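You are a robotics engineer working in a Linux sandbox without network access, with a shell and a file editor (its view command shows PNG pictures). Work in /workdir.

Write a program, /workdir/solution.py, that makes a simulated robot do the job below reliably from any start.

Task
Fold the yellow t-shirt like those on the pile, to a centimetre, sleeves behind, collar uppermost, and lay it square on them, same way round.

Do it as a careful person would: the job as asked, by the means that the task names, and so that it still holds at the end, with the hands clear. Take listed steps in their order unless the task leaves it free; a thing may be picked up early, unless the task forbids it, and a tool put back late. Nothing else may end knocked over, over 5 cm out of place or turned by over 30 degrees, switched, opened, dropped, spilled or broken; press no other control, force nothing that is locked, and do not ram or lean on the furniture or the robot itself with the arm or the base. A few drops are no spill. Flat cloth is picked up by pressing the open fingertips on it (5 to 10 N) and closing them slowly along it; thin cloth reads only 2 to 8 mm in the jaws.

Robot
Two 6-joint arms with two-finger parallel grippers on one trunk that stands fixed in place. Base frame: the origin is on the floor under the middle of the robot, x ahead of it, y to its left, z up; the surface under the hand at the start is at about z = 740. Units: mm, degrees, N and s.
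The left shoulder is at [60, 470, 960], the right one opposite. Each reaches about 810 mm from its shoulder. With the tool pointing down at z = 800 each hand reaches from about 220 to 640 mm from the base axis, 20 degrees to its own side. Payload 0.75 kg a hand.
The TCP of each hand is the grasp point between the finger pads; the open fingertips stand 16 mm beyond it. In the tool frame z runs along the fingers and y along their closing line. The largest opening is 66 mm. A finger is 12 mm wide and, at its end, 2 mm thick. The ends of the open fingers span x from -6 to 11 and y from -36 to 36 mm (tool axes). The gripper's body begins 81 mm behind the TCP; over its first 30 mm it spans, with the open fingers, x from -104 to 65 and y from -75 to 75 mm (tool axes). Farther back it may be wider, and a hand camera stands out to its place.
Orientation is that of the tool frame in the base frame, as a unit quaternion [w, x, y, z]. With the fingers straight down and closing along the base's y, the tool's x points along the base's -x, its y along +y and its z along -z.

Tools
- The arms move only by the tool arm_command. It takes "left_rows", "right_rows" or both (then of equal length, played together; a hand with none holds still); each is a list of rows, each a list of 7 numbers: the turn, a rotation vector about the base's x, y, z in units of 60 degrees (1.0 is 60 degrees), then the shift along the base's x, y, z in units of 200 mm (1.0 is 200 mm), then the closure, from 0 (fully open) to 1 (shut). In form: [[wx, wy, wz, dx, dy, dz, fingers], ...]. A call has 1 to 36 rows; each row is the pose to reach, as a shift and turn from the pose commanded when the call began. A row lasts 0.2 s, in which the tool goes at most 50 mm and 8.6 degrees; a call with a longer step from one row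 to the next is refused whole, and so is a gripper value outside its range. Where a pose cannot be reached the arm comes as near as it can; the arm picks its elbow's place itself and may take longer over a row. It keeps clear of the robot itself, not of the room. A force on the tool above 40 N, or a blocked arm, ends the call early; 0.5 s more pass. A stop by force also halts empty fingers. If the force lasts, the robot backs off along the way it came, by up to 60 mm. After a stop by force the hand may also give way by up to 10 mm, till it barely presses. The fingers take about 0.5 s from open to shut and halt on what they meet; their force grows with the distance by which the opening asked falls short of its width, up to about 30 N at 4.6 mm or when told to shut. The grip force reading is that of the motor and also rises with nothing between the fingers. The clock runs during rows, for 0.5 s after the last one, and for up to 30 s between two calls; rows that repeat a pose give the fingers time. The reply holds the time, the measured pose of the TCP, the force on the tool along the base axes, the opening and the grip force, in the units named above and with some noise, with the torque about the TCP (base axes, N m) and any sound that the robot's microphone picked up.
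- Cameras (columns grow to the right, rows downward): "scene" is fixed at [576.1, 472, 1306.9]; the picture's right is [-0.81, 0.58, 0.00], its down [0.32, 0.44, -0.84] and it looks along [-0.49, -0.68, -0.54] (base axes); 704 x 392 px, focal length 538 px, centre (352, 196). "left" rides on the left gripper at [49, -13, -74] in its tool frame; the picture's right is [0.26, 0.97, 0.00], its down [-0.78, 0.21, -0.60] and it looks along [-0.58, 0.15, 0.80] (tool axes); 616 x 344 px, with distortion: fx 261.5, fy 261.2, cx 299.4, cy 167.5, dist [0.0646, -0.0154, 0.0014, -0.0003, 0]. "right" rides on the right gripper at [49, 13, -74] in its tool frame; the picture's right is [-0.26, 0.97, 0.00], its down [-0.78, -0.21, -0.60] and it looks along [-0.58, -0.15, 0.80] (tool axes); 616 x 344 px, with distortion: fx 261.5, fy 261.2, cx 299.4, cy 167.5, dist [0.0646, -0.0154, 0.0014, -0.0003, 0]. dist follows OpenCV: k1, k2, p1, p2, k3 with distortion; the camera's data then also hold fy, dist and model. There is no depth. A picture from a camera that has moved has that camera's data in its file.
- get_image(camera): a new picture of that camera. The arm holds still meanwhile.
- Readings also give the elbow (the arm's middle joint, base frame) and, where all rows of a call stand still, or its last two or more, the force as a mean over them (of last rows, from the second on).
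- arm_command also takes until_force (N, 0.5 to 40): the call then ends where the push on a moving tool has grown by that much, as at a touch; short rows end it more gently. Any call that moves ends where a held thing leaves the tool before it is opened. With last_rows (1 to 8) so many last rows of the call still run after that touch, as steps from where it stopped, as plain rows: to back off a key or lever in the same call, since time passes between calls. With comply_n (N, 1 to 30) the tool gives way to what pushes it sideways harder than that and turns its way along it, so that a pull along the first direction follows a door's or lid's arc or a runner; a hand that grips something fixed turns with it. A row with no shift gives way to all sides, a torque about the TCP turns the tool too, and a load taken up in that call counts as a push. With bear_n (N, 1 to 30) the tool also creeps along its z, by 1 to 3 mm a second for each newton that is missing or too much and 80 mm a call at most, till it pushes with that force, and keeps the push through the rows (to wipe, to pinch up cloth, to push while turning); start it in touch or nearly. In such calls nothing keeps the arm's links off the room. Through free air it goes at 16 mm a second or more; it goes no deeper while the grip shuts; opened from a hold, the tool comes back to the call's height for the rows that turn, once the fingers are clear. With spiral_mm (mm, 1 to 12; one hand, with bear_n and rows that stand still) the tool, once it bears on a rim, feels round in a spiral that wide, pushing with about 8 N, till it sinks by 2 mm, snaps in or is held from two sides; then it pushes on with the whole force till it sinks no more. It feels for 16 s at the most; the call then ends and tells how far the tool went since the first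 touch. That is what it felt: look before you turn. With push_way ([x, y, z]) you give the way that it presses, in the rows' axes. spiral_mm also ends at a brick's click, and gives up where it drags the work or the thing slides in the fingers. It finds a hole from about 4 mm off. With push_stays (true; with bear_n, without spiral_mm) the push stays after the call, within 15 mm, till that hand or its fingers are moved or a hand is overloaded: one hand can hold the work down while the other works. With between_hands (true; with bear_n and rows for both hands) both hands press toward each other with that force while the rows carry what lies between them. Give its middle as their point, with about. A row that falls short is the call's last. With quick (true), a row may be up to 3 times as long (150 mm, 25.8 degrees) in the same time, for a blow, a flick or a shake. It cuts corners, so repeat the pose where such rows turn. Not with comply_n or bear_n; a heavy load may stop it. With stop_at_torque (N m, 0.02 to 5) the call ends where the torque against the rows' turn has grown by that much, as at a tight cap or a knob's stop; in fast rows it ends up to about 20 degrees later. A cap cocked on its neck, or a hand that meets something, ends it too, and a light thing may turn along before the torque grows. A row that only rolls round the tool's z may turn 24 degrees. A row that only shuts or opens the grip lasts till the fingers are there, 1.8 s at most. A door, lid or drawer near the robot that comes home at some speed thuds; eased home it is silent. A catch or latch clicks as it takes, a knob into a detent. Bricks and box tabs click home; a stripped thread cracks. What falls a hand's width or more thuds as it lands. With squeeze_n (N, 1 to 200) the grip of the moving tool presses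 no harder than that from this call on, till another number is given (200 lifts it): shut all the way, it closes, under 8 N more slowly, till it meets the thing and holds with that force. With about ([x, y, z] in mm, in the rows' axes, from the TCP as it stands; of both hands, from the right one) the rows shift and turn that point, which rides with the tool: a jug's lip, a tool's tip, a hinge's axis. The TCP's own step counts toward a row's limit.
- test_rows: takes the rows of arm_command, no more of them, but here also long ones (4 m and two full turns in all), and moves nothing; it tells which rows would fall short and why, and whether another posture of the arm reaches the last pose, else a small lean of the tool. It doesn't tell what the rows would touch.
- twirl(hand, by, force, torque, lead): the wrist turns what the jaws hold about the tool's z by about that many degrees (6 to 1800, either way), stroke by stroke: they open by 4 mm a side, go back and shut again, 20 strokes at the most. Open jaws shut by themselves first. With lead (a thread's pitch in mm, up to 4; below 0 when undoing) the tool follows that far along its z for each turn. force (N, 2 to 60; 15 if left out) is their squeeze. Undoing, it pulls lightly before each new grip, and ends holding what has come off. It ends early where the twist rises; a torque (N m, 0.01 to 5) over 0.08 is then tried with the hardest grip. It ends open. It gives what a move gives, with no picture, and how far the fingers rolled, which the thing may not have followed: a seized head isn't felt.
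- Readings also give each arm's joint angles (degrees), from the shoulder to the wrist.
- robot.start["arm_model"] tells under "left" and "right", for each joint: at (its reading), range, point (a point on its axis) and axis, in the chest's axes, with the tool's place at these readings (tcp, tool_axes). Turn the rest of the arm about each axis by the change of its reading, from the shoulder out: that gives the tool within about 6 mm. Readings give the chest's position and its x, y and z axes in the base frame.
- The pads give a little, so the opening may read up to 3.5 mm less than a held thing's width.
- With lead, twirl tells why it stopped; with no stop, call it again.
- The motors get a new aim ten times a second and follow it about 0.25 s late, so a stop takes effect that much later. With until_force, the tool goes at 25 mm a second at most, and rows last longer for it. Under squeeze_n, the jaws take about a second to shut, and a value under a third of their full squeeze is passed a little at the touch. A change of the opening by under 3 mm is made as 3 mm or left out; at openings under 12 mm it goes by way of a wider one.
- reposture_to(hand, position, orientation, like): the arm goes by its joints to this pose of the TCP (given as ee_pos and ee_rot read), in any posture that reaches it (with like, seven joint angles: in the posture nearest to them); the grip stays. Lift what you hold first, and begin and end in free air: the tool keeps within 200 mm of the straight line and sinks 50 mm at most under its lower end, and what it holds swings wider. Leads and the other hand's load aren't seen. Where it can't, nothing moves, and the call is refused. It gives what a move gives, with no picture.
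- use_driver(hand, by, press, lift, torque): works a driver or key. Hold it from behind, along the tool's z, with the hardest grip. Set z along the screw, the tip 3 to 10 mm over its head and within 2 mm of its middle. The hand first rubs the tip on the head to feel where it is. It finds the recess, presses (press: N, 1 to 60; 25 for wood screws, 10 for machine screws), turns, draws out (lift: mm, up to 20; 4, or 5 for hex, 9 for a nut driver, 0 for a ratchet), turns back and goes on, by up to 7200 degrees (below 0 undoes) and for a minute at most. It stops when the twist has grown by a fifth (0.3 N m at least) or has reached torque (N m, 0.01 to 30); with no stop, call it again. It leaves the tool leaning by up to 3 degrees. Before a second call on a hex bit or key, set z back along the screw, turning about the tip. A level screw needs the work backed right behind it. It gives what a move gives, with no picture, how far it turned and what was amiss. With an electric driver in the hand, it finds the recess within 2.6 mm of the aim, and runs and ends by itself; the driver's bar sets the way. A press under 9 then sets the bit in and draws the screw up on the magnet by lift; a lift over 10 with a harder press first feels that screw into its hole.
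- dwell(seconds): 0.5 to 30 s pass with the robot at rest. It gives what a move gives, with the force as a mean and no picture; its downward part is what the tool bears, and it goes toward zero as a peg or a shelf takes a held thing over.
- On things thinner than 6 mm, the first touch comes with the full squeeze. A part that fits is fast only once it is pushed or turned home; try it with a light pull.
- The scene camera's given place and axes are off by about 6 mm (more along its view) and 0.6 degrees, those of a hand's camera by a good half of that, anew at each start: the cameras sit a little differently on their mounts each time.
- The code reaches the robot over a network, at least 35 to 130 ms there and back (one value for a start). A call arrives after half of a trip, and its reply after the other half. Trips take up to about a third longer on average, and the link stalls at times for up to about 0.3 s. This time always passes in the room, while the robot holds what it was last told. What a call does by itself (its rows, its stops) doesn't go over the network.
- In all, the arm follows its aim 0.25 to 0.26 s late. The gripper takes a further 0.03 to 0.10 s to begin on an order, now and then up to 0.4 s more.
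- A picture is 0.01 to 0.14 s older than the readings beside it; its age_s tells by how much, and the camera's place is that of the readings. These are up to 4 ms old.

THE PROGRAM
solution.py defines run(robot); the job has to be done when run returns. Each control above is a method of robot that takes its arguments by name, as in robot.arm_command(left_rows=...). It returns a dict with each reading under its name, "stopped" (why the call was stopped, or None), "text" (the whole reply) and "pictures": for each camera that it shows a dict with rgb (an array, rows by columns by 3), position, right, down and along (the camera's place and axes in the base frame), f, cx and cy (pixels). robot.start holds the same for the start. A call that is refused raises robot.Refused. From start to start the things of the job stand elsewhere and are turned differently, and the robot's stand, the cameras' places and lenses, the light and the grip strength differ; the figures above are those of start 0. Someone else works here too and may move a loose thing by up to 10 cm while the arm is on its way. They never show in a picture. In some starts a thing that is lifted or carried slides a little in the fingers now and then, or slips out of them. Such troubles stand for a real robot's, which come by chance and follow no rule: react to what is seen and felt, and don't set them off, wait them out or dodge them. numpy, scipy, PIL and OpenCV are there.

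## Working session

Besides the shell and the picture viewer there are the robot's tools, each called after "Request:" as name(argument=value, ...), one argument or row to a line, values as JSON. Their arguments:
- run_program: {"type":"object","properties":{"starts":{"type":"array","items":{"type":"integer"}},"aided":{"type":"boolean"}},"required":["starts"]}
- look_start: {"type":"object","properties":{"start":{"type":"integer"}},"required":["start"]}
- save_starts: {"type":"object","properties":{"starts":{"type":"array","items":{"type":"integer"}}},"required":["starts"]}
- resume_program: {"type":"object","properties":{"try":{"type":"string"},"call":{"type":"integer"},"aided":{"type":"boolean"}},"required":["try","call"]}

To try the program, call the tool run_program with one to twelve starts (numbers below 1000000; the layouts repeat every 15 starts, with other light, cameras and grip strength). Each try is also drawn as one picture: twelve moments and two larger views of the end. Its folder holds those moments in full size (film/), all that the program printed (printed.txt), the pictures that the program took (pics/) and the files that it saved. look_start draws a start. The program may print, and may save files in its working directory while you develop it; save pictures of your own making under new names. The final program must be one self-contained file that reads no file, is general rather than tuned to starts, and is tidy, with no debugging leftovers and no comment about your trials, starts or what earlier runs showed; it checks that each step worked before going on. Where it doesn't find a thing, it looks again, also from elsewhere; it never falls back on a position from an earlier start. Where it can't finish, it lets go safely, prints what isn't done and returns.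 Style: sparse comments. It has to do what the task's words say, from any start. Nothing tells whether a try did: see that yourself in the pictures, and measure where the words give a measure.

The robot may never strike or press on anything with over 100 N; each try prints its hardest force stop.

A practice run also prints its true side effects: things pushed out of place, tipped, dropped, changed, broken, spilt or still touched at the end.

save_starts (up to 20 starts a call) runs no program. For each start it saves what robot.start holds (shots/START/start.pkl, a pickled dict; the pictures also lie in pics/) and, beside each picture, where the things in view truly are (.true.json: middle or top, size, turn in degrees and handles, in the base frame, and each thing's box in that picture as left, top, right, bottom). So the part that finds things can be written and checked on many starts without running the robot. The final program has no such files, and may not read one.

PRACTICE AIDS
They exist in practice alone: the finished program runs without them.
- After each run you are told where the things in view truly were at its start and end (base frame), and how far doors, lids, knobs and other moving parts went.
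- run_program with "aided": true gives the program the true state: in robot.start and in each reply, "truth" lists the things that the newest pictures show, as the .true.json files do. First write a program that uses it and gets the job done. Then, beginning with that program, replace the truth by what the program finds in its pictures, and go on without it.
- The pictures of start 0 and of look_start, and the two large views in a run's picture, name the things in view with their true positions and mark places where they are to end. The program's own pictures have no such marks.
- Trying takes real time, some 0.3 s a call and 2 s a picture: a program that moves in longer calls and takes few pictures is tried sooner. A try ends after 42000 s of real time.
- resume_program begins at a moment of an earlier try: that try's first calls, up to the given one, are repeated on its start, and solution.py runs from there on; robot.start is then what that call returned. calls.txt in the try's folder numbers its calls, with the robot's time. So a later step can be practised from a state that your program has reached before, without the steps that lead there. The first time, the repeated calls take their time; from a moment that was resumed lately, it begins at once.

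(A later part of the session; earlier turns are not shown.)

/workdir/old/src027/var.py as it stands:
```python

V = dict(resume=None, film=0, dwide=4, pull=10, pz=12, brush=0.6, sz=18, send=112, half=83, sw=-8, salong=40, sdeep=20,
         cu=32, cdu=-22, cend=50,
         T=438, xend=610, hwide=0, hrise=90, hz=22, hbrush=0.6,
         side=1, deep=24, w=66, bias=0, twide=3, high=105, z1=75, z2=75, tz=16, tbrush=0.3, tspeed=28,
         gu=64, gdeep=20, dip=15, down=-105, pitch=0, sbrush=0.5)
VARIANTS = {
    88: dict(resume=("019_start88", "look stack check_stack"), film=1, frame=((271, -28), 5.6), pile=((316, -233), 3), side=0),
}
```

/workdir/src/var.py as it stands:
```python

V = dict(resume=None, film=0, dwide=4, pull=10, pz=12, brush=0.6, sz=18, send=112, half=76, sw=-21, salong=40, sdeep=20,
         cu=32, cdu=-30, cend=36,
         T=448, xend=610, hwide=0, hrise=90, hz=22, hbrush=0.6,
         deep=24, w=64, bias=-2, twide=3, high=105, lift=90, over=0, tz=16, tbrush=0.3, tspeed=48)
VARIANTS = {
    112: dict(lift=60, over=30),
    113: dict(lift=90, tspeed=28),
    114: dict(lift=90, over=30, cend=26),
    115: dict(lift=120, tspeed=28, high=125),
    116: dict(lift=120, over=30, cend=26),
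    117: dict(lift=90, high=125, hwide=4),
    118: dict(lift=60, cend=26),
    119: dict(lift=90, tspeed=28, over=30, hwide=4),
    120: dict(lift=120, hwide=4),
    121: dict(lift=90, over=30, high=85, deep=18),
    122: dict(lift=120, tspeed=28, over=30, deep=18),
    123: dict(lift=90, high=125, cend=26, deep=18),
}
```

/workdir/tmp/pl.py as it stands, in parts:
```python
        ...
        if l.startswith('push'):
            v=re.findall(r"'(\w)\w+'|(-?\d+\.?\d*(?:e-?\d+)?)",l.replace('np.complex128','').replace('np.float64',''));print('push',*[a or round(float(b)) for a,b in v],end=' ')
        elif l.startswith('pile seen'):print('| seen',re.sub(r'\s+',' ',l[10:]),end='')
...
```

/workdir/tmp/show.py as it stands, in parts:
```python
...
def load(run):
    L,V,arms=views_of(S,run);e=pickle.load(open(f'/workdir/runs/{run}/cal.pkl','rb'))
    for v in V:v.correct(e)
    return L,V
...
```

```bash
cd /workdir; for k in $(seq 112 123); do echo "== $k $(head -1 runs/028_start$k/notes.txt)"; grep -E '^(packet|BOX|TRUE|high|resync|   STOP)' runs/028_start$k/notes.txt | sed -E 's/^(packet \[[^]]*\] L [0-9]+ W [0-9]+).*/\1/' | cut -c1-150 | uniq | tr '\n' ';'; echo; done; python tmp/show.py 6 1.0 packet0,STACK $(cd runs; ls -d 028_*)
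```

```text
== 112 {'lift': 60, 'over': 30}
packet [545.  21.] L 182 W 178;packet [545.  21.] L 182 W 177;high 105 [ -46. -222.];packet [ 385. -232.] L 185 W 210;TRUE slab z 791 corners [[114, -74], [88, 96], [-70, 89], [-64, -102]] own [[44, -3], [49, -24], [17, -23], [46, -23]] neck [108, 4] top 836;BOX u -69.0 124.0 w -119.0 110.0 slab2 [0. 0.];
== 113 {'lift': 90, 'tspeed': 28}
packet [547.  27.] L 195 W 182;packet [548.  27.] L 194 W 183;high 105 [ -30. -218.];packet [ 407. -196.] L 198 W 204;TRUE slab z 791 corners [[91, -86], [78, 97], [-82, 98], [-100, -85]] own [[37, 15], [8, -16], [17, 11], [43, -14]] neck [100, -12] top 836;BOX u -93.0 112.0 w -105.0 109.0 slab2 [0. 0.];
== 114 {'lift': 90, 'over': 30, 'cend': 26}
packet [542.  27.] L 181 W 174;packet [542.  26.] L 182 W 172;high 105 [ -84. -229.];packet [ 348. -173.] L 186 W 206;TRUE slab z 791 corners [[69, 94], [-96, 83], [-85, -106], [82, -85]] own [[38, -1], [31, -48], [16, 8], [23, -41]] neck [86, 16] top 837;BOX u -98.0 95.0 w -113.0 113.0 slab2 [0. 0.];
== 115 {'lift': 120, 'tspeed': 28, 'high': 125}
packet [538.  23.] L 181 W 176;packet [537.  21.] L 180 W 172;high 125 [  11. -201.];packet [ 431. -203.] L 189 W 205;TRUE slab z 791 corners [[79, -88], [71, 91], [-95, 79], [-100, -79]] own [[43, 5], [39, -26], [18, 33], [35, -31]] neck [87, -1] top 836;BOX u -101.0 96.0 w -103.0 113.0 slab2 [0. 0.];
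== 116 {'lift': 120, 'over': 30, 'cend': 26}
packet [549.  21.] L 186 W 179;packet [549.  21.] L 186 W 180;high 105 [ -34. -222.];packet [ 399. -216.] L 200 W 213;TRUE slab z 791 corners [[98, -84], [58, 115], [-96, 78], [-77, -112]] own [[35, -17], [38, -41], [4, -30], [58, 9]] neck [96, 15] top 833;BOX u -100.0 109.0 w -110.0 115.0 slab2 [0. 0.];
== 117 {'lift': 90, 'high': 125, 'hwide': 4}
packet [554.  27.] L 192 W 188;packet [554.  27.] L 193 W 188;high 125 [ -71. -236.];packet [ 360. -226.] L 199 W 212;TRUE slab z 791 corners [[103, -61], [85, 81], [-99, 79], [-73, -110]] own [[37, 9], [24, -19], [-5, 17], [24, 18]] neck [90, 31] top 837;BOX u -100.0 108.0 w -116.0 121.0 slab2 [0. 0.];
== 118 {'lift': 60, 'cend': 26}
packet [539.  26.] L 187 W 175;packet [539.  27.] L 187 W 175;high 105 [ -61. -225.];packet [ 372. -217.] L 190 W 195;TRUE slab z 791 corners [[94, -92], [107, 74], [-56, 94], [-66, -92]] own [[44, -3], [49, -34], [51, 30], [47, -32]] neck [109, -5] top 836;BOX u -85.0 114.0 w -109.0 104.0 slab2 [0. 0.];
== 119 {'lift': 90, 'tspeed': 28, 'over': 30, 'hwide': 4}
packet [537.  27.] L 179 W 166;packet [538.  26.] L 180 W 165;high 105 [-103. -249.];packet [ 331. -268.] L 191 W 197;TRUE slab z 791 corners [[81, -84], [68, 87], [-94, 81], [-93, -82]] own [[32, -11], [46, -19], [-20, -26], [28, -46]] neck [88, 5] top 837;BOX u -91.0 102.0 w -101.0 110.0 slab2 [0. 0.];
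== 120 {'lift': 120, 'hwide': 4}
resync right [  1.  -1. -22.] t: 240.3 left_ee_pos: [513.6, 272.2, 1057.1] left_ee_rot: [0.003, 0.776, 0.631, ;packet [554.  35.] L 178 W 169;packet [556.  35.] L 178 W 168;high 105 [-128. -248.];packet [ 332. -243.] L 192 W 206;TRUE slab z 791 corners [[87, -69], [39, 103], [-104, 70], [-77, -97]] own [[48, -10], [43, -6], [-14, 14], [35, -9]] neck [81, 12] top 836;BOX u -98.0 102.0 w -104.0 116.0 slab2 [0. 0.];
== 121 {'lift': 90, 'over': 30, 'high': 85, 'deep': 18}
packet [539.  10.] L 186 W 175;
== 122 {'lift': 120, 'tspeed': 28, 'over': 30, 'deep': 18}
packet [540.  14.] L 192 W 175;resync right [-2. -1. -6.] t: 317.6 left_ee_pos: [337.7, 378.0, 1055.3] left_ee_rot: [0.016, 0.182, 0.983, ;resync right [-1.  1. -5.] t: 336.8 left_ee_pos: [337.5, 378.4, 1055.8] left_ee_rot: [0.017, 0.181, 0.983, ;packet [540.  13.] L 192 W 175;high 105 [ -45. -213.];resync left [  3.  -2. -19.] t: 376.2 left_ee_pos: [336.8, 27.8, 1063.1] left_ee_rot: [0.04, 0.859, 0.509, -0;packet [ 375. -157.] L 203 W 201;TRUE slab z 791 corners [[56, 121], [-98, 88], [-81, -92], [108, -53]] own [[47, 28], [30, -31], [19, -60], [42, 20]] neck [101, 40] top 832;BOX u -99.0 112.0 w -97.0 124.0 slab2 [0. 0.];
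== 123 {'lift': 90, 'high': 125, 'cend': 26, 'deep': 18}
packet [541.  34.] L 183 W 164;packet [541.  33.] L 182 W 164;high 125 [ -51. -218.];   STOPPED stopped in row 2 (left hand): the force on the tool passed its limit at 40 N (the readings are from after the stop); the commanded pose is ;packet [546.  37.] L 189 W 164;high 125 [ -55. -221.];   STOPPED stopped in row 3 (left hand): the force on the tool passed its limit at 53 N (the readings are from after the stop); the commanded pose is ;packet [547.  38.] L 185 W 163;high 125 [ -56. -222.];   STOPPED stopped in row 7 (left hand): the held thing left the tool; the commanded pose is now the measured one;
```

View /workdir/tmp/a.png

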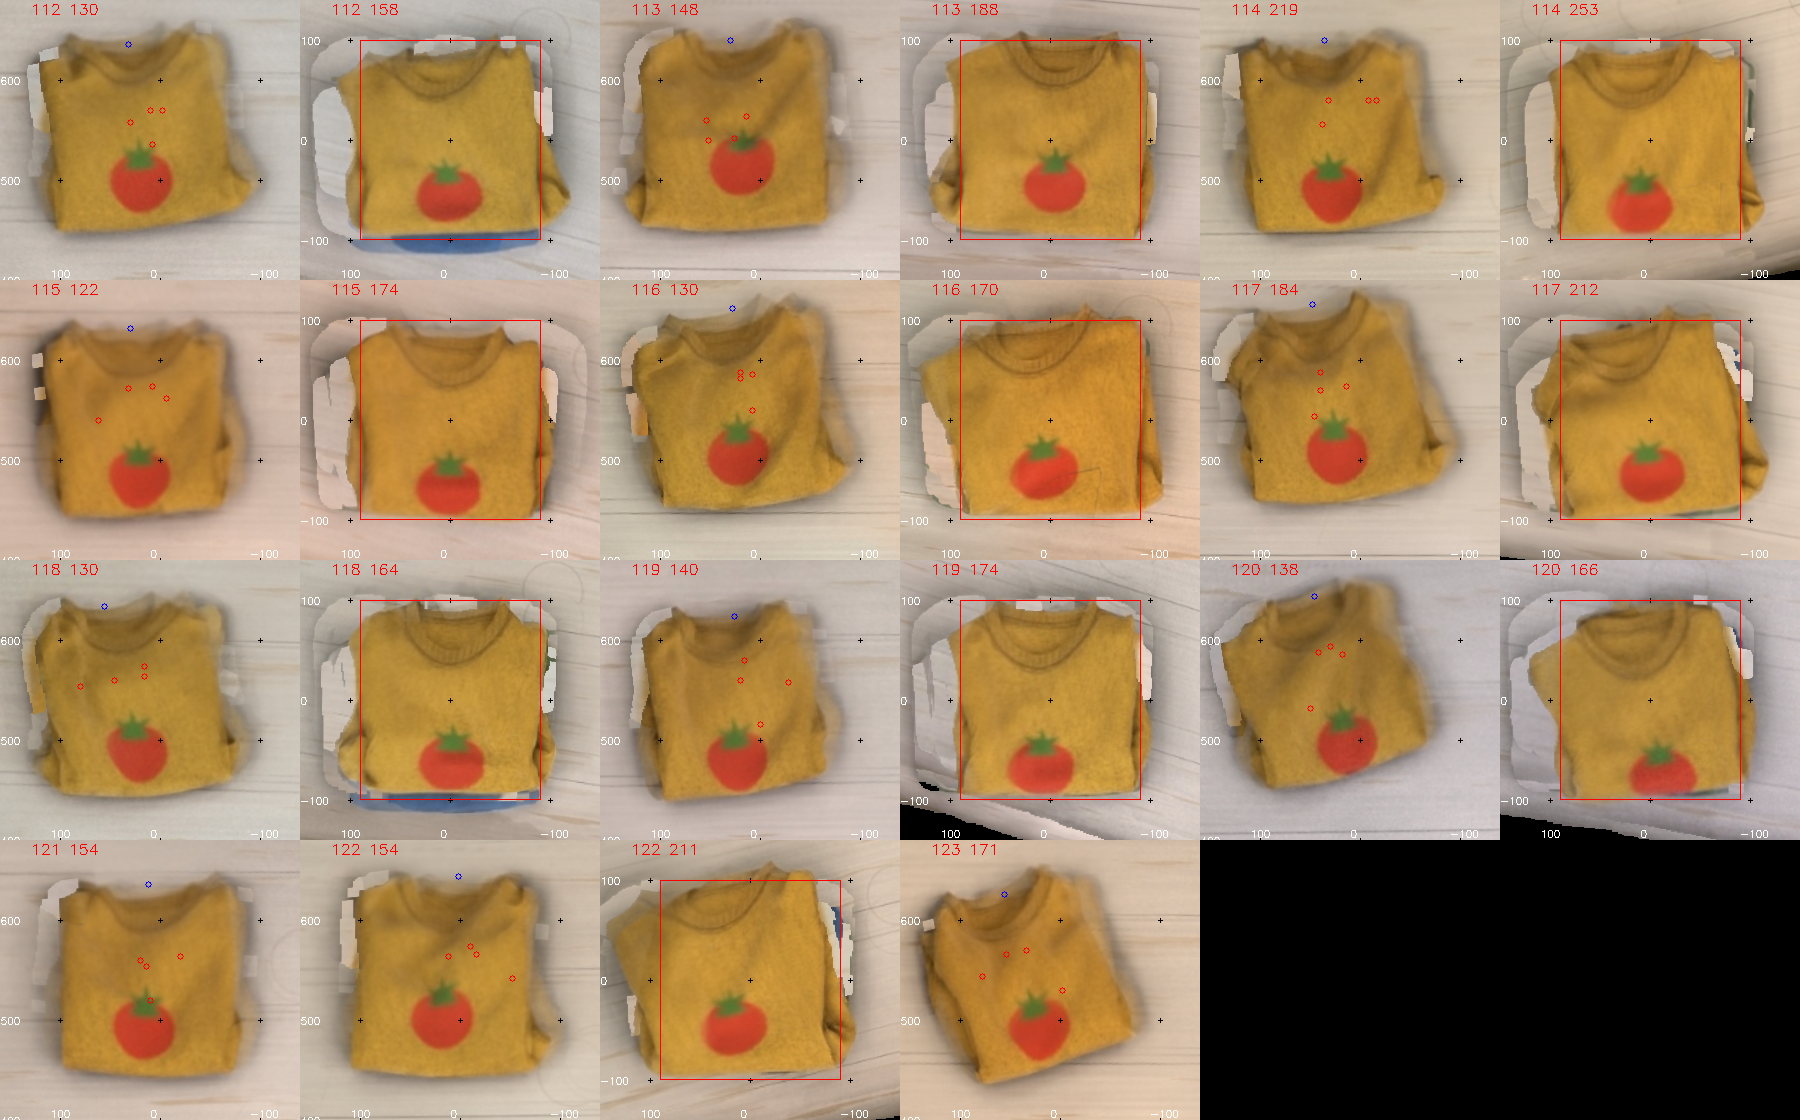

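```bash
cd /workdir; python tmp/show.py 6 1.0 widths-1 $(cd runs; ls -d 028_*); cp tmp/a.png tmp/c.png; for k in $(seq 112 123); do echo "$k: $(grep -E '^(widths)' runs/028_start$k/notes.txt | tail -1 | cut -c7-130) $(grep -E '^(centre|half|sleeve)' runs/028_start$k/notes.txt | sed -E 's/np.float64//g' | tail -4| cut -c1-120 | tr '\n' ';')"; done; python - <<'EOP'
import pickle,cv2,numpy as np
L=pickle.load(open('/workdir/runs/028_start115/log.pkl','rb'))
ims=[cv2.imdecode(list(d['pictures'].values())[0]['rgb'],1) for d in L[1:] if d['tag']=='get_image' and 170<=d['n']<=177]
print(len(ims));cv2.imwrite('/workdir/tmp/b.png',np.vstack([np.hstack(ims[:2]),np.hstack(ims[2:4])]))
EOP
```

```text
112:  [78.  78.5 75.5 74.5 73.  58.5] [80.5 81.5 82.  81.5 76.5 57. ] centre [ 3. -0.] 0.4;sleeve [116. 176.  24.] -18;centre [ 1. -2.] 0.4;half {'left': (36.0), 'right': (29.5)} {'left': (58.0), 'right': (58.0)} 68.20640099125785;
113:  [75.  76.5 82.  87.5 82.5 66. ] [80.5 79.  81.5 84.  79.  65.5] centre [3. 9.] -0.9;sleeve [105. 186.  23.] -31;centre [  2. -11.] 2.0;half {'left': (33.0), 'right': (25.5)} {'left': (61.5), 'right': (50.0)} 70.7518943569334;
114:  [70.  71.  73.5 70.  70.  57. ] [86.  85.  79.  81.5 75.5 57. ] centre [3. 1.] -0.2;sleeve [121. 175.  25.] -15;centre [ 0. -3.] 0.5;half {'left': (26.5), 'right': (32.5)} {'left': (51.5), 'right': (62.5)} 79.62462653606133;
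115:  [77.  75.  72.5 74.  73.  63. ] [78.5 77.  77.5 79.5 78.5 64.5] centre [-2. -1.] 0.4;sleeve [117. 176.  28.] -18;centre [ 1. -3.] 0.3;half {'left': (29.5), 'right': (31.5)} {'left': (57.0), 'right': (53.0)} 52.368174951274966;
116:  [76.  74.  72.5 73.  75.  65.5] [86.5 83.5 83.  85.  80.5 64. ] centre [3. 2.] -0.2;sleeve [119. 175.  21.] -16;centre [ 1. -3.] 0.5;half {'left': (43.5), 'right': (22.0)} {'left': (55.0), 'right': (60.5)} 51.04858919492614;
117:  [66.5 75.  80.  83.  79.5 60. ] [77.  82.5 85.5 91.  84.5 67. ] centre [1. 2.] -0.1;sleeve [104. 186.  24.] -18;centre [-1.  2.] -0.9;half {'left': (39.5), 'right': (19.5)} {'left': (49.0), 'right': (56.5)} 72.05280777833178;
118:  [66.  72.  74.  75.5 72.5 62.5] [90.  86.  86.  83.5 75.5 59.5] centre [1. 1.] 0.2;sleeve [123. 177.  30.] -15;centre [ 1. -5.] 1.0;half {'left': (29.0), 'right': (32.0)} {'left': (51.5), 'right': (63.0)} 55.90011744437635;
119:  [75.  76.  75.  78.  76.  57.5] [75. 76. 77. 80. 76. 59.] centre [2. 2.] -0.2;sleeve [117. 174.  25.] -22;centre [-0. -1.] 0.0;half {'left': (31.5), 'right': (30.5)} {'left': (54.5), 'right': (53.5)} 50.73676615857488;
120:  [77.  80.  80.5 81.  72.  54.5] [67.5 74.5 76.  77.5 68.5 53. ] centre [-3. -0.] 0.9;sleeve [113. 180.  23.] -27;centre [ 1. -3.] 0.6;half {'left': (33.5), 'right': (23.5)} {'left': (60.0), 'right': (45.0)} 53.46227477972923;
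121:  [67.  71.  73.  75.  73.5 63.5] [84.5 87.  86.5 88.5 82.  62. ] centre [1. 3.] -0.8;sleeve [110. 186.  23.] -20;centre [ 1. -7.] 1.3;half {'left': (36.0), 'right': (27.5)} {'left': (53.5), 'right': (58.0)} 81.84446247089426;
122:  [79.  77.  77.5 77.5 74.  63.5] [80.5 84.  86.5 90.  82.  64. ] centre [2. 4.] -1.1;sleeve [108. 180.   9.] -26;centre [ 1. -4.] 0.7;half {'left': (36.0), 'right': (28.5)} {'left': (61.0), 'right': (56.5)} 68.38407799682864;
123:  [68.5 72.5 68.  67.  63.  55. ] [79.  82.5 81.5 85.5 75.5 57.5] centre [-4. -6.] 0.1;sleeve [116. 167.  28.] -11;centre [-0.  0.] -0.3;half {'left': (31.5), 'right': (31.0)} {'left': (52.0), 'right': (59.0)} 55.10942114427502;
4
```

View /workdir/tmp/c.png

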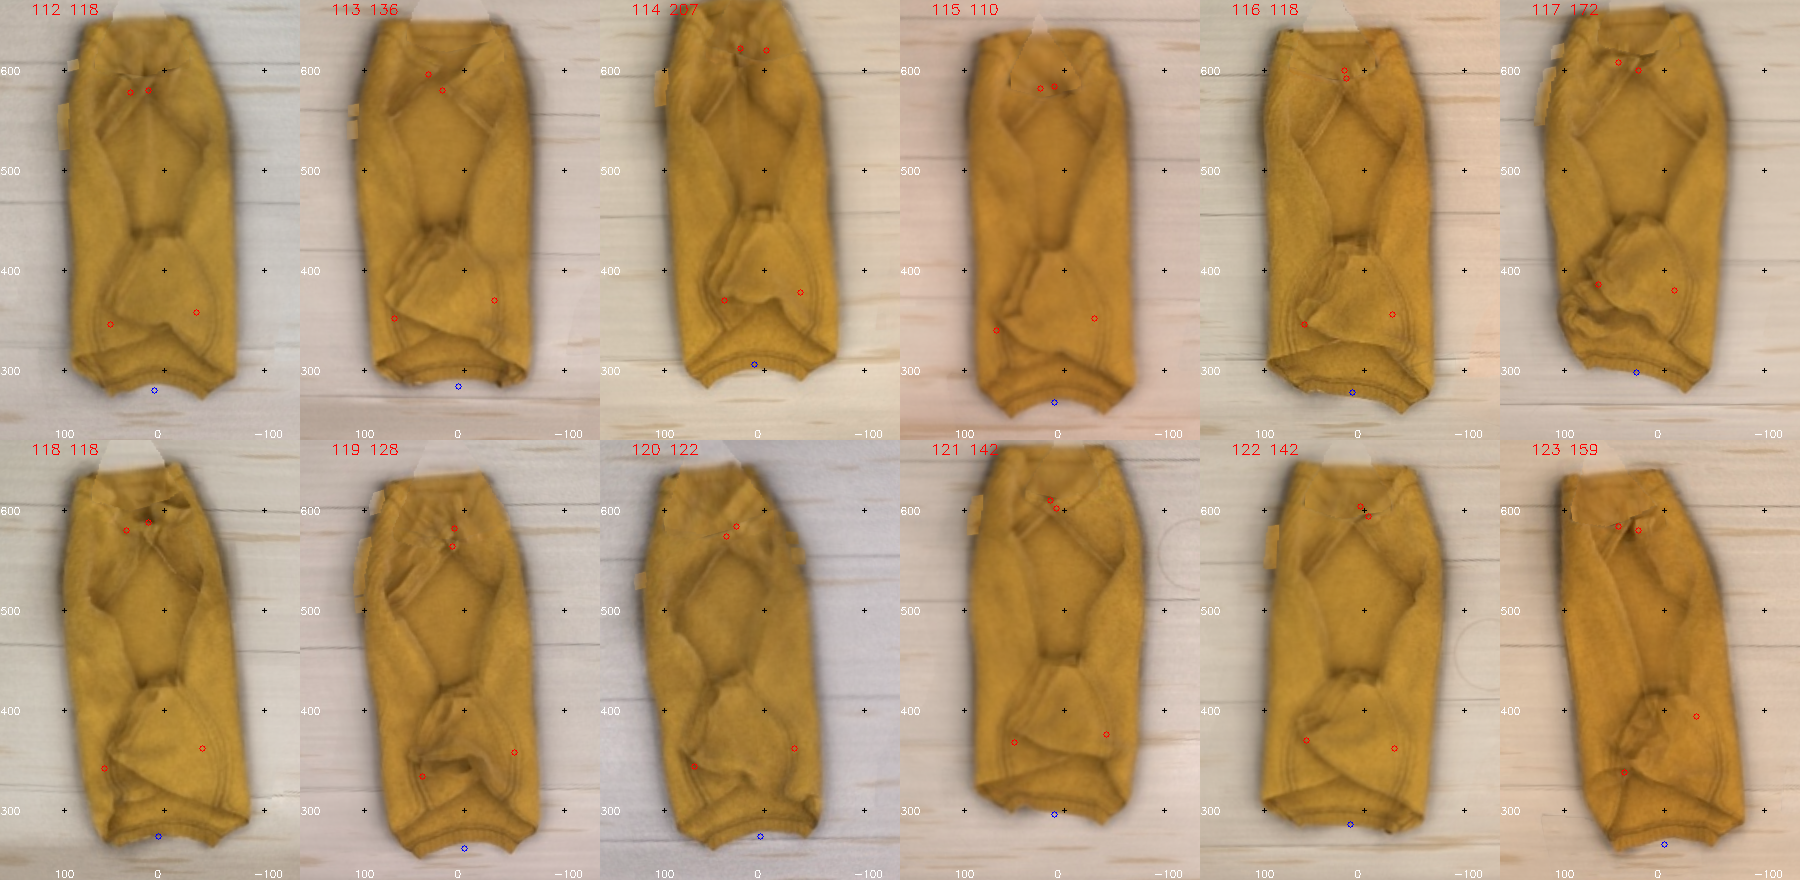

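View /workdir/tmp/b.png

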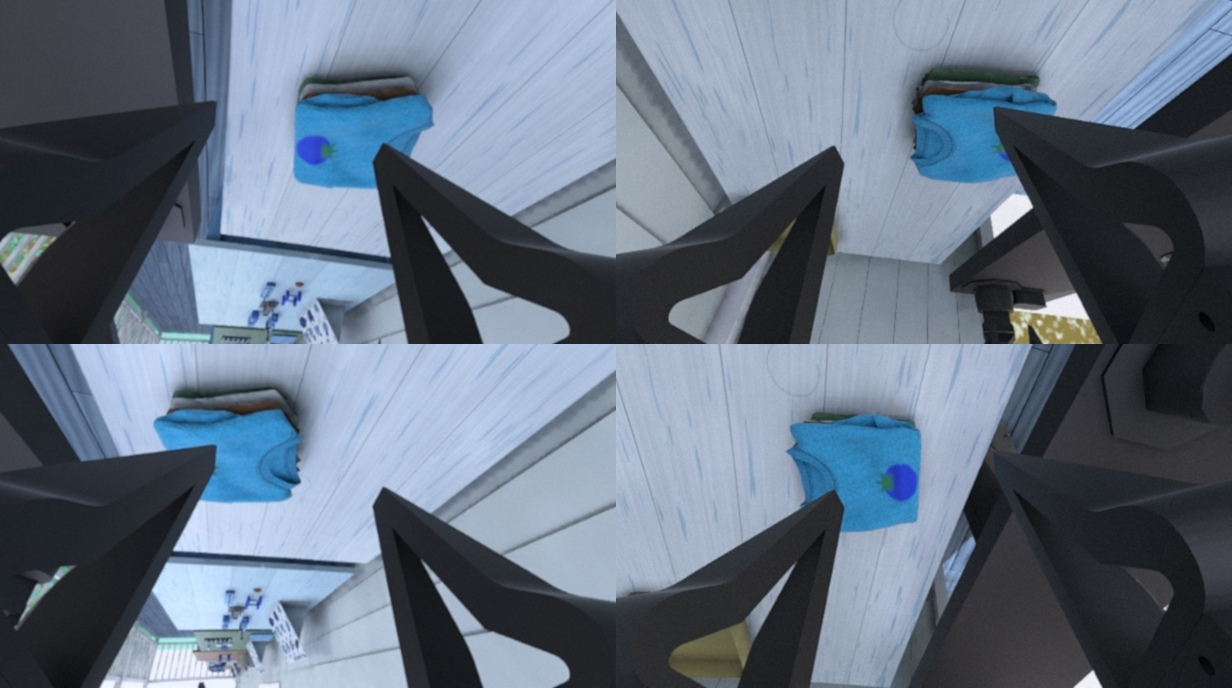

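```bash
cd /workdir; ls runs | grep -E '^(019|02[0-6])' | tr '\n' ' '; python tmp/show.py 8 1.25 widths-3,widths-2,widths-1,packet0 $(cd runs; ls -d 019_* | head -6); grep -n "def fold_hem" -B32 -A22 old/src019/job.py | sed -n 1,75p; cat old/src019/var.py
```

```text
019_start75 019_start76 019_start77 019_start78 019_start79 019_start81 019_start82 019_start84 019_start85 019_start87 019_start88 019_start99 020_start88 021_start88 022_start88 023_start88 024_start88 025_start100 025_start101 025_start102 025_start103 025_start104 025_start105 025_start106 025_start107 025_start108 025_start109 025_start110 025_start111 026_start88 277-
278-    def half_widths(self, rows):
279-        return {h: self.shirt.edge(self.frame, rows, (0, s)) for h, s in SIDE.items()}
280-
281-    def fold_in(self, spots, height):
282-        """Pinches the sides at spots (u, w, slant) and lays one after the other over to (u, w)."""
283-        rig, F = self.rig, self.frame
284-        grips = {h: Grip(self.arms[h], F((u, SIDE[h] * w)), F.angle - SIDE[h] * (90 + slant), 38 + self.deeper)
285-                 for h, (u, w, slant, _, _) in spots.items()}
286-        pinch(rig, grips)
287-        for h, (_, w, slant, u_end, w_end) in spots.items():
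288-            end = F((u_end, SIDE[h] * w_end))
289-            R = upright(self.arms[h], at(end, 20), F.angle - SIDE[h] * (90 - slant))
290-            rig.follow({h: arc(grips[h], end, max(0.38 * (w - w_end) - 20, V["minrise"]), height + 4, R)}, 35)
291-            let_go(rig, {h: (end, F.angle - 90 * SIDE[h], R)}, height, V["brush"])
292-            rig.follow({h: [(at(end, 150),), (at(F((u_end, SIDE[h] * 280)), 230),)]})
293-            height += 4
294-        self.look_at_shirt(height=6)
295-        note("widths", *self.half_widths([45, 100, 160, 220, 290, 345]).values())  #D
296-
297-    def fold_sleeves(self):
298-        spots = {}
299-        for h, edge in self.half_widths(118).items():
300-            w = edge - 22 - self.deeper
301-            if edge > 125:
302-                spots[h] = 118, w, 20, 118 + V["du"], 2 * V["fold"] - w
303-        note("sleeves", spots)  #D
304-        if spots:
305-            self.fold_in(spots, 18)
306-        if max(self.half_widths(118).values()) > 125:
307-            raise Trouble("a sleeve still sticks out")
308-
309:    def fold_hem(self):
310-        for h in HANDS:
311-            edge = self.half_widths(345)[h]
312-            if edge > V["narrow"]:
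313-                u = min(self.shirt.edge(self.frame, SIDE[h] * 70, (1, 0)), LENGTH) - V["hemu"]
314-                w = edge - 19 - self.deeper
315-                self.fold_in({h: (u, w, 0, u + 7, min(2 * V["hemw"] - w, w - V["roll"]))}, 14)
316-        if max(edges.max() for edges in self.half_widths(np.arange(50, 350, 20)).values()) > 118:
317-            raise Trouble("the sides aren't folded in")
318-
319-    def fold_half(self):
320-        """Lays the shoulders over onto the hem."""
321-        F, shirt, grips, ends = self.frame, self.shirt, {}, {}
322-        for h, s in SIDE.items():
323-            deep = 22 + self.deeper
324-            u = 24 - shirt.edge(F, s * (shirt.edge(F, 60, (0, s)) - deep), (-1, 0))
325-            w = shirt.edge(F, u, (0, s)) - deep
326-            grips[h] = Grip(self.arms[h], F((u, s * w)), F.angle - 45 * s, deep + 22, 10, 3)
327-            end = F((V["T"] - u, s * (w + V["hwide"])))
328-            ends[h] = end, F.angle + 45 * s, upright(self.arms[h], at(end, 25), F.angle + 45 * s)
329-            note("half", u, w)  #D
330-        pinch(self.rig, grips)
331-        self.rig.follow({h: arc(g, ends[h][0], V["hrise"], 32, ends[h][2]) for h, g in grips.items()}, 35)

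V = dict(cgap=(42, 46), cturn=(0, 0), shake=0, dwide=4, pull=10, redraw=0, minrise=33, brush=0.6, du=0, fold=84, narrow=112, hemu=35, hemw=80, roll=30,
         T=414, hwide=0, hrise=90, hbrush=0.8, deep=24, w=66, bias=8, high=120, tbrush=0.3)
VARIANTS = {
    75: {},
    76: dict(du=-10, narrow=94),
    77: dict(du=6, fold=82, hbrush=0.4),
    78: dict(du=-18, fold=86, narrow=94, redraw=1),
    79: dict(shake=1, du=-8, fold=81, high=105),
    81: dict(hemu=60, hemw=76, w=74),
    82: dict(cgap=(40, 62), cturn=(0, 25), du=-18, fold=82, hwide=-6),
    84: dict(redraw=1, du=0, hemu=25, tbrush=0.8),
    85: dict(du=-10, narrow=94, roll=18, deep=19),
    87: dict(pull=0, du=0, fold=80, hemw=76, hrise=120),
    88: dict(pull=20, du=-5, brush=1.0, hbrush=1.2, high=140),
    99: dict(shake=1, du=6, brush=0.2, hrise=70),
}
```

View /workdir/tmp/a.png

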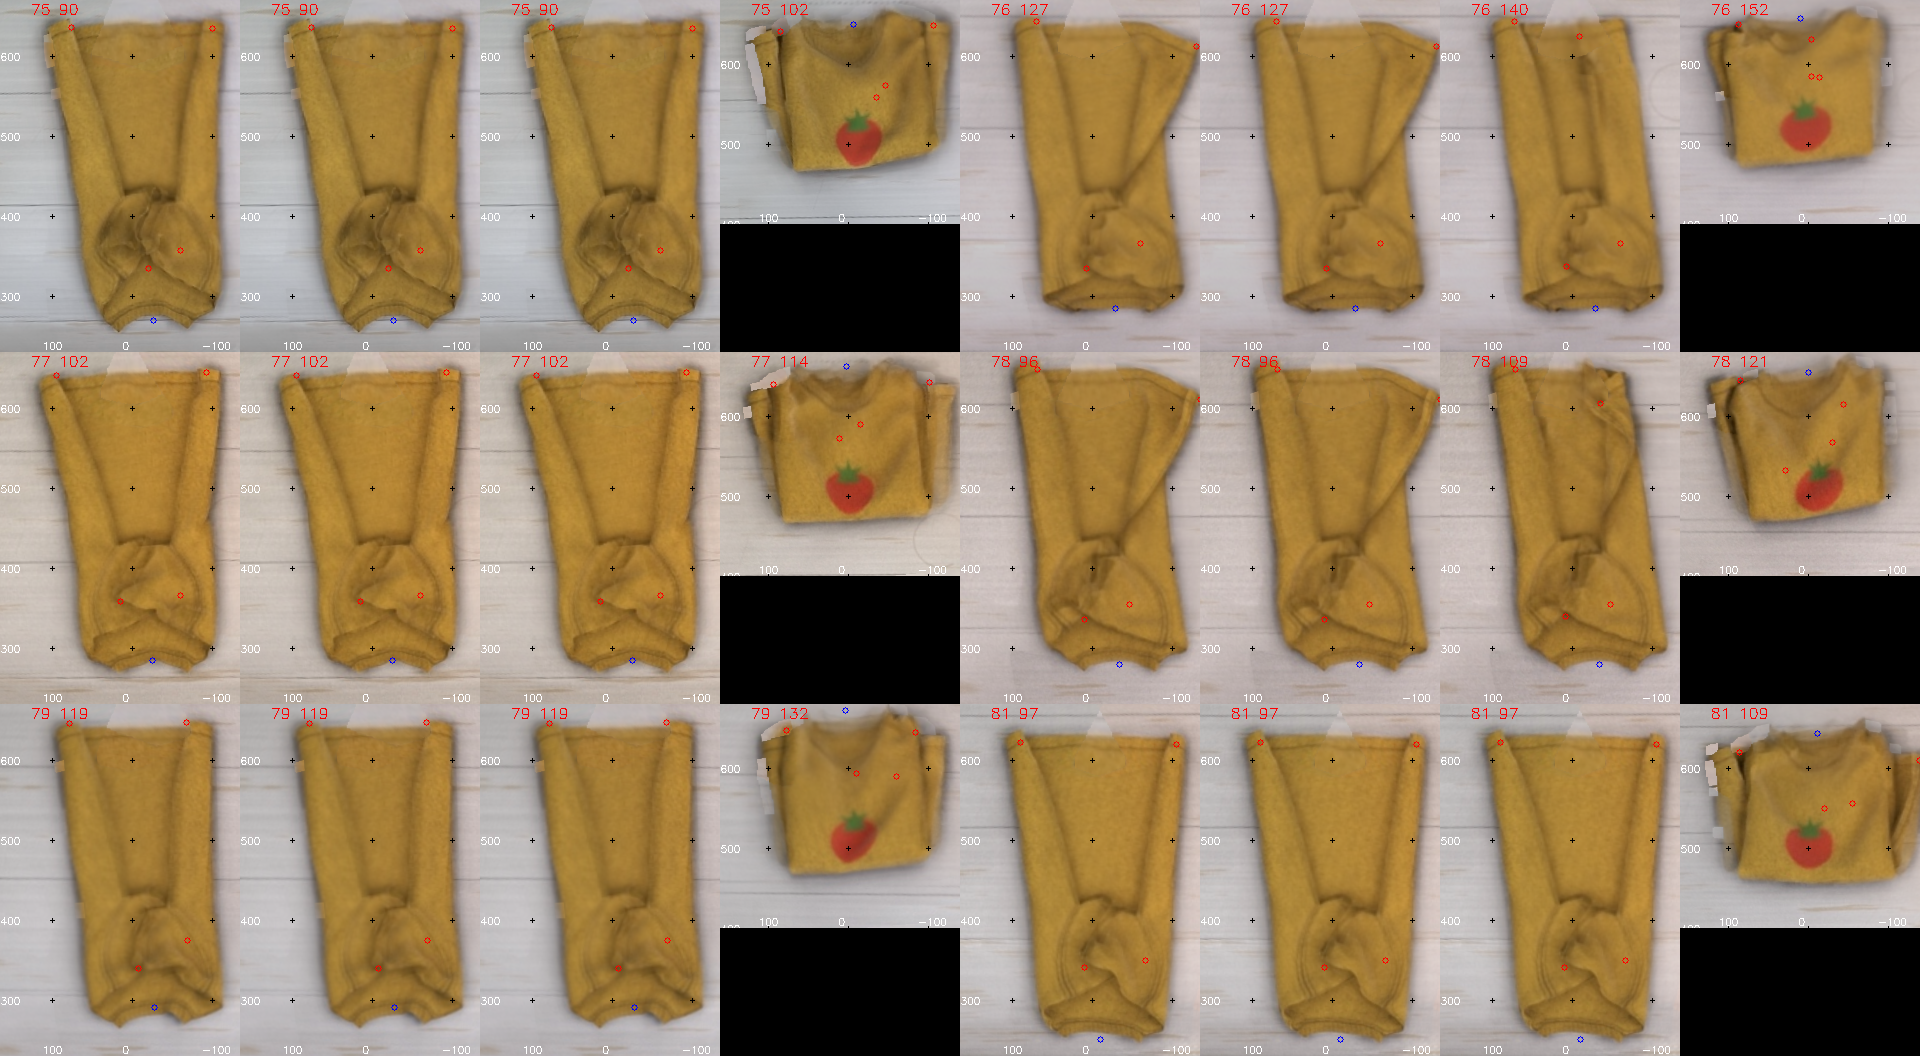

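```bash
cd /workdir; python tmp/show.py 12 1.9 widths1,widths-1 $(cd runs; ls -d 025_*); grep -n "def fold_hem" -B22 -A16 old/src025/job.py; cat old/src025/var.py;  for k in $(seq 100 111); do echo "$k: $(grep -c '^widths' runs/025_start$k/notes.txt) $(grep -E '^(widths)' runs/025_start$k/notes.txt | tail -1 | cut -c7-130) $(cat runs/025_start$k/printed.txt | grep fold_ | tr '\n' ';')"; done
```

```text
V = dict(resume=None, film=0, dwide=4, pull=10, pz=8, brush=0.6, sz=18, send=115, half=79, sw=-18, salong=40, sdeep=20,
         cu=32, cdu=-18, cend=16,
         T=414, hwide=-2, hrise=90, hz=28, hbrush=0.3, hlean=34, hdeep=20,
         deep=24, w=66, bias=-6, twide=3, z1=125, z2=95, tz=16, tbrush=0.3, tspeed=28)
VARIANTS = {}
for i, n in enumerate(range(100, 112)):
    VARIANTS[n] = dict(cend=(14, 28)[i % 2], **[dict(), dict(send=135, sw=-16), dict(sw=-30, half=74)][i // 2 % 3])
100: 4  [80.  79.5 80.5 82.  74.5 62. ] [64.  70.5 77.5 78.  73.5 60. ] 
101: 4  [82.  80.5 77.5 80.5 77.  64. ] [83.  83.5 86.5 86.  79.5 64. ] 
102: 4  [65.5 64.5 73.  76.5 71.  58. ] [74.5 82.  91.5 89.  71.  58. ] 
103: 4  [71.5 70.  78.  83.5 76.  60.5] [68.  77.5 85.  86.  77.5 61. ] fold_half: the right hand caught no cloth;fold_half: the right hand caught no cloth;Not done: fold_half failed;
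104: 4  [71.  70.5 68.  65.5 68.  59.5] [80.5 83.  83.5 82.  71.5 60. ] 
105: 4  [70.5 72.5 72.  68.  70.  62. ] [82.5 81.  87.  81.  75.  58.5] 
106: 4  [67.5 67.  68.5 74.  69.5 61. ] [84.  88.5 91.  91.5 74.  60.5] 
107: 4  [78.  77.  79.5 74.  75.5 64. ] [75.  75.5 80.5 81.5 74.5 62. ] 
108: 4  [71.5 77.5 82.  89.  79.  63. ] [67.5 79.5 88.  86.5 72.  62. ] 
109: 4  [64.  71.  78.  83.  81.5 66.5] [62.5 75.  90.  97.  83.5 67. ] fold_half: the right hand caught no cloth;fold_half: the left hand caught no cloth;Not done: fold_half failed;
110: 4  [73.5 72.  75.5 77.5 75.5 64. ] [69.5 69.  73.5 73.5 72.  61. ] 
111: 4  [71.5 68.  66.  66.  71.5 68. ] [82.5 84.5 88.  88.  80.5 66. ] 
```

View /workdir/tmp/a.png

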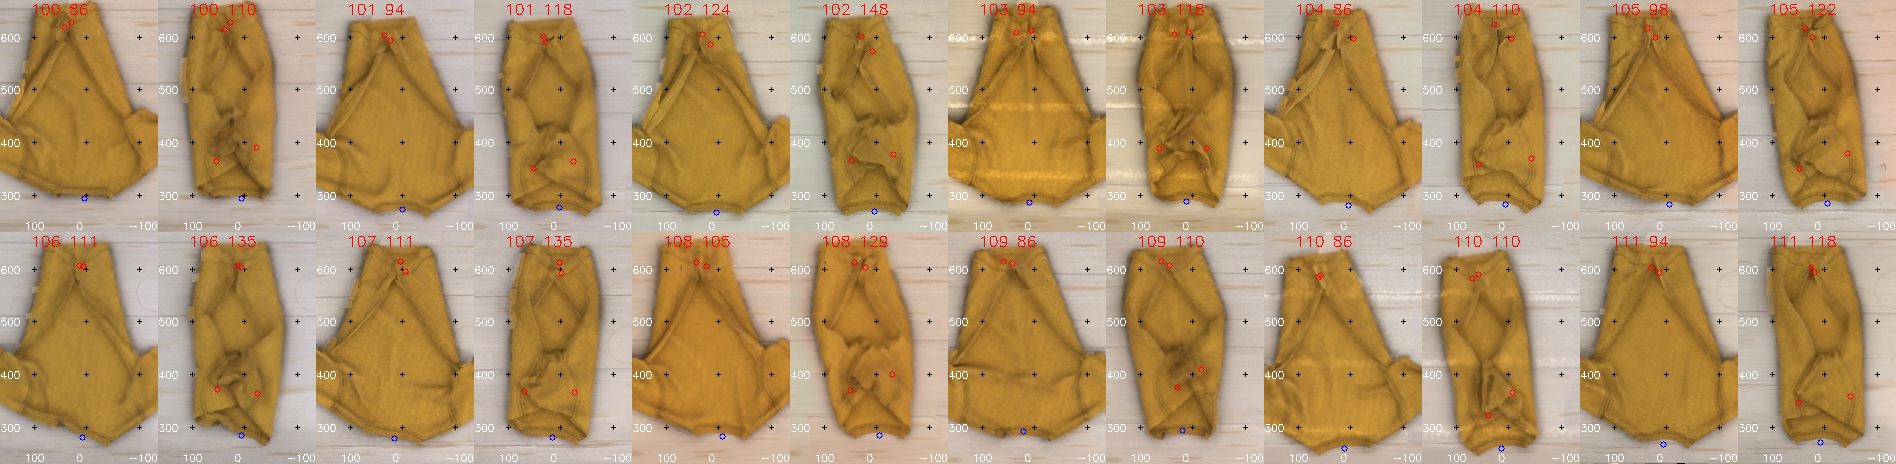

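```bash
cd /workdir; for r in 020 021 022 023 024; do echo "$r $(head -1 runs/${r}_start88/notes.txt | cut -c1-200)"; grep -E '^widths' runs/${r}_start88/notes.txt | cut -c1-120; done; python tmp/show.py 9 1.45 widths 020_start88 021_start88 022_start88 019_start85 019_start84 019_start99
```

```text
020 {'resume': ('019_start88', 'fold_sleeves fold_hem fold_half fetch_pile look stack check_stack'), 'film': 1, 'frame': ((257, -28), 2.6), 'pile': ((414, -397), -23)}
widths [ 79.   86.5  77.5  77.  111.5 135. ] [129.  210.  139.  133.  134.  136.5]
widths [ 81.   88.5  79.5  77.  111.5 135. ] [87.  85.5 78.  83.  88.  92.5]
widths [86.  87.5 85.  82.5 79.  97.5] [86.  86.  78.5 85.5 90.5 93. ]
021 {'resume': ('019_start88', 'fold_corners fold_sleeves fold_hem fold_half fetch_pile look stack check_stack'), 'film': 1, 'frame': ((257, -28), 2.6), 'pile': ((414, -397), -23)}
widths [ 96.5 167.5 200.  115.5  87.5  77. ] [126.5 210.  139.  133.  134.  140.5]
widths [ 85.  166.  198.  119.   93.5  91. ] [ 97.  151.5 166.   90.   82.   74.5]
widths [73.5 78.5 79.5 85.  89.5 91. ] [ 93.  151.5 166.   89.   82.   74.5]
widths [71.5 78.5 79.5 84.  89.5 91. ] [87.  97.5 98.  93.  82.  74.5]
widths [87.  88.5 90.  87.  70.  63.5] [82.5 89.5 92.  82.5 76.  70.5]
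022 {'resume': ('019_start88', 'fold_corners fold_sleeves fold_hem fold_half fetch_pile look stack check_stack'), 'film': 1, 'frame': ((257, -28), 2.6), 'pile': ((414, -397), -23)}
widths [111.5 212.  181.  123.  101.5  85.5] [126.5 210.  139.  133.  134.  136.5]
widths [104.  212.  183.5 125.  106.   93. ] [107.5 201.5 181.  127.  102.   78.5]
widths [79.5 85.  83.  89.  92.  82. ] [141.  219.  141.  125.5 100.5  82. ]
widths [76.5 84.5 84.5 90.5 91.5 83.5] [85.5 85.  83.5 83.5 84.5 74. ]
023 {'resume': ('019_start88', 'look stack check_stack'), 'film': 1, 'frame': ((271, -28), 5.6), 'pile': ((381, -241), 27), 'open': 1, 'bias': 0, 'tbrush': 0.8, 'tz': 18, 'twide': 2}
024 {'resume': ('019_start88', 'fold_corners fold_sleeves fold_hem fold_half fetch_pile look stack check_stack'), 'film': 1, 'frame': ((257, -28), 2.6), 'pile': ((414, -397), -23)}
widths [102.  169.5 189.5 100.5  75.5  65. ] [126.5 210.  138.  131.  132.  138.5]
widths [ 90.5 167.5 189.5 103.   85.   81. ] [101.5 165.5 171.5  91.   72.   56.5]
widths [94.5 86.5 83.5 82.5 74.5 69.5] [131.5 179.5 135.   94.   77.5  64.5]
widths [91.  82.  79.5 79.  71.5 65. ] [105.  105.5 104.5  95.   80.5  67. ]
```

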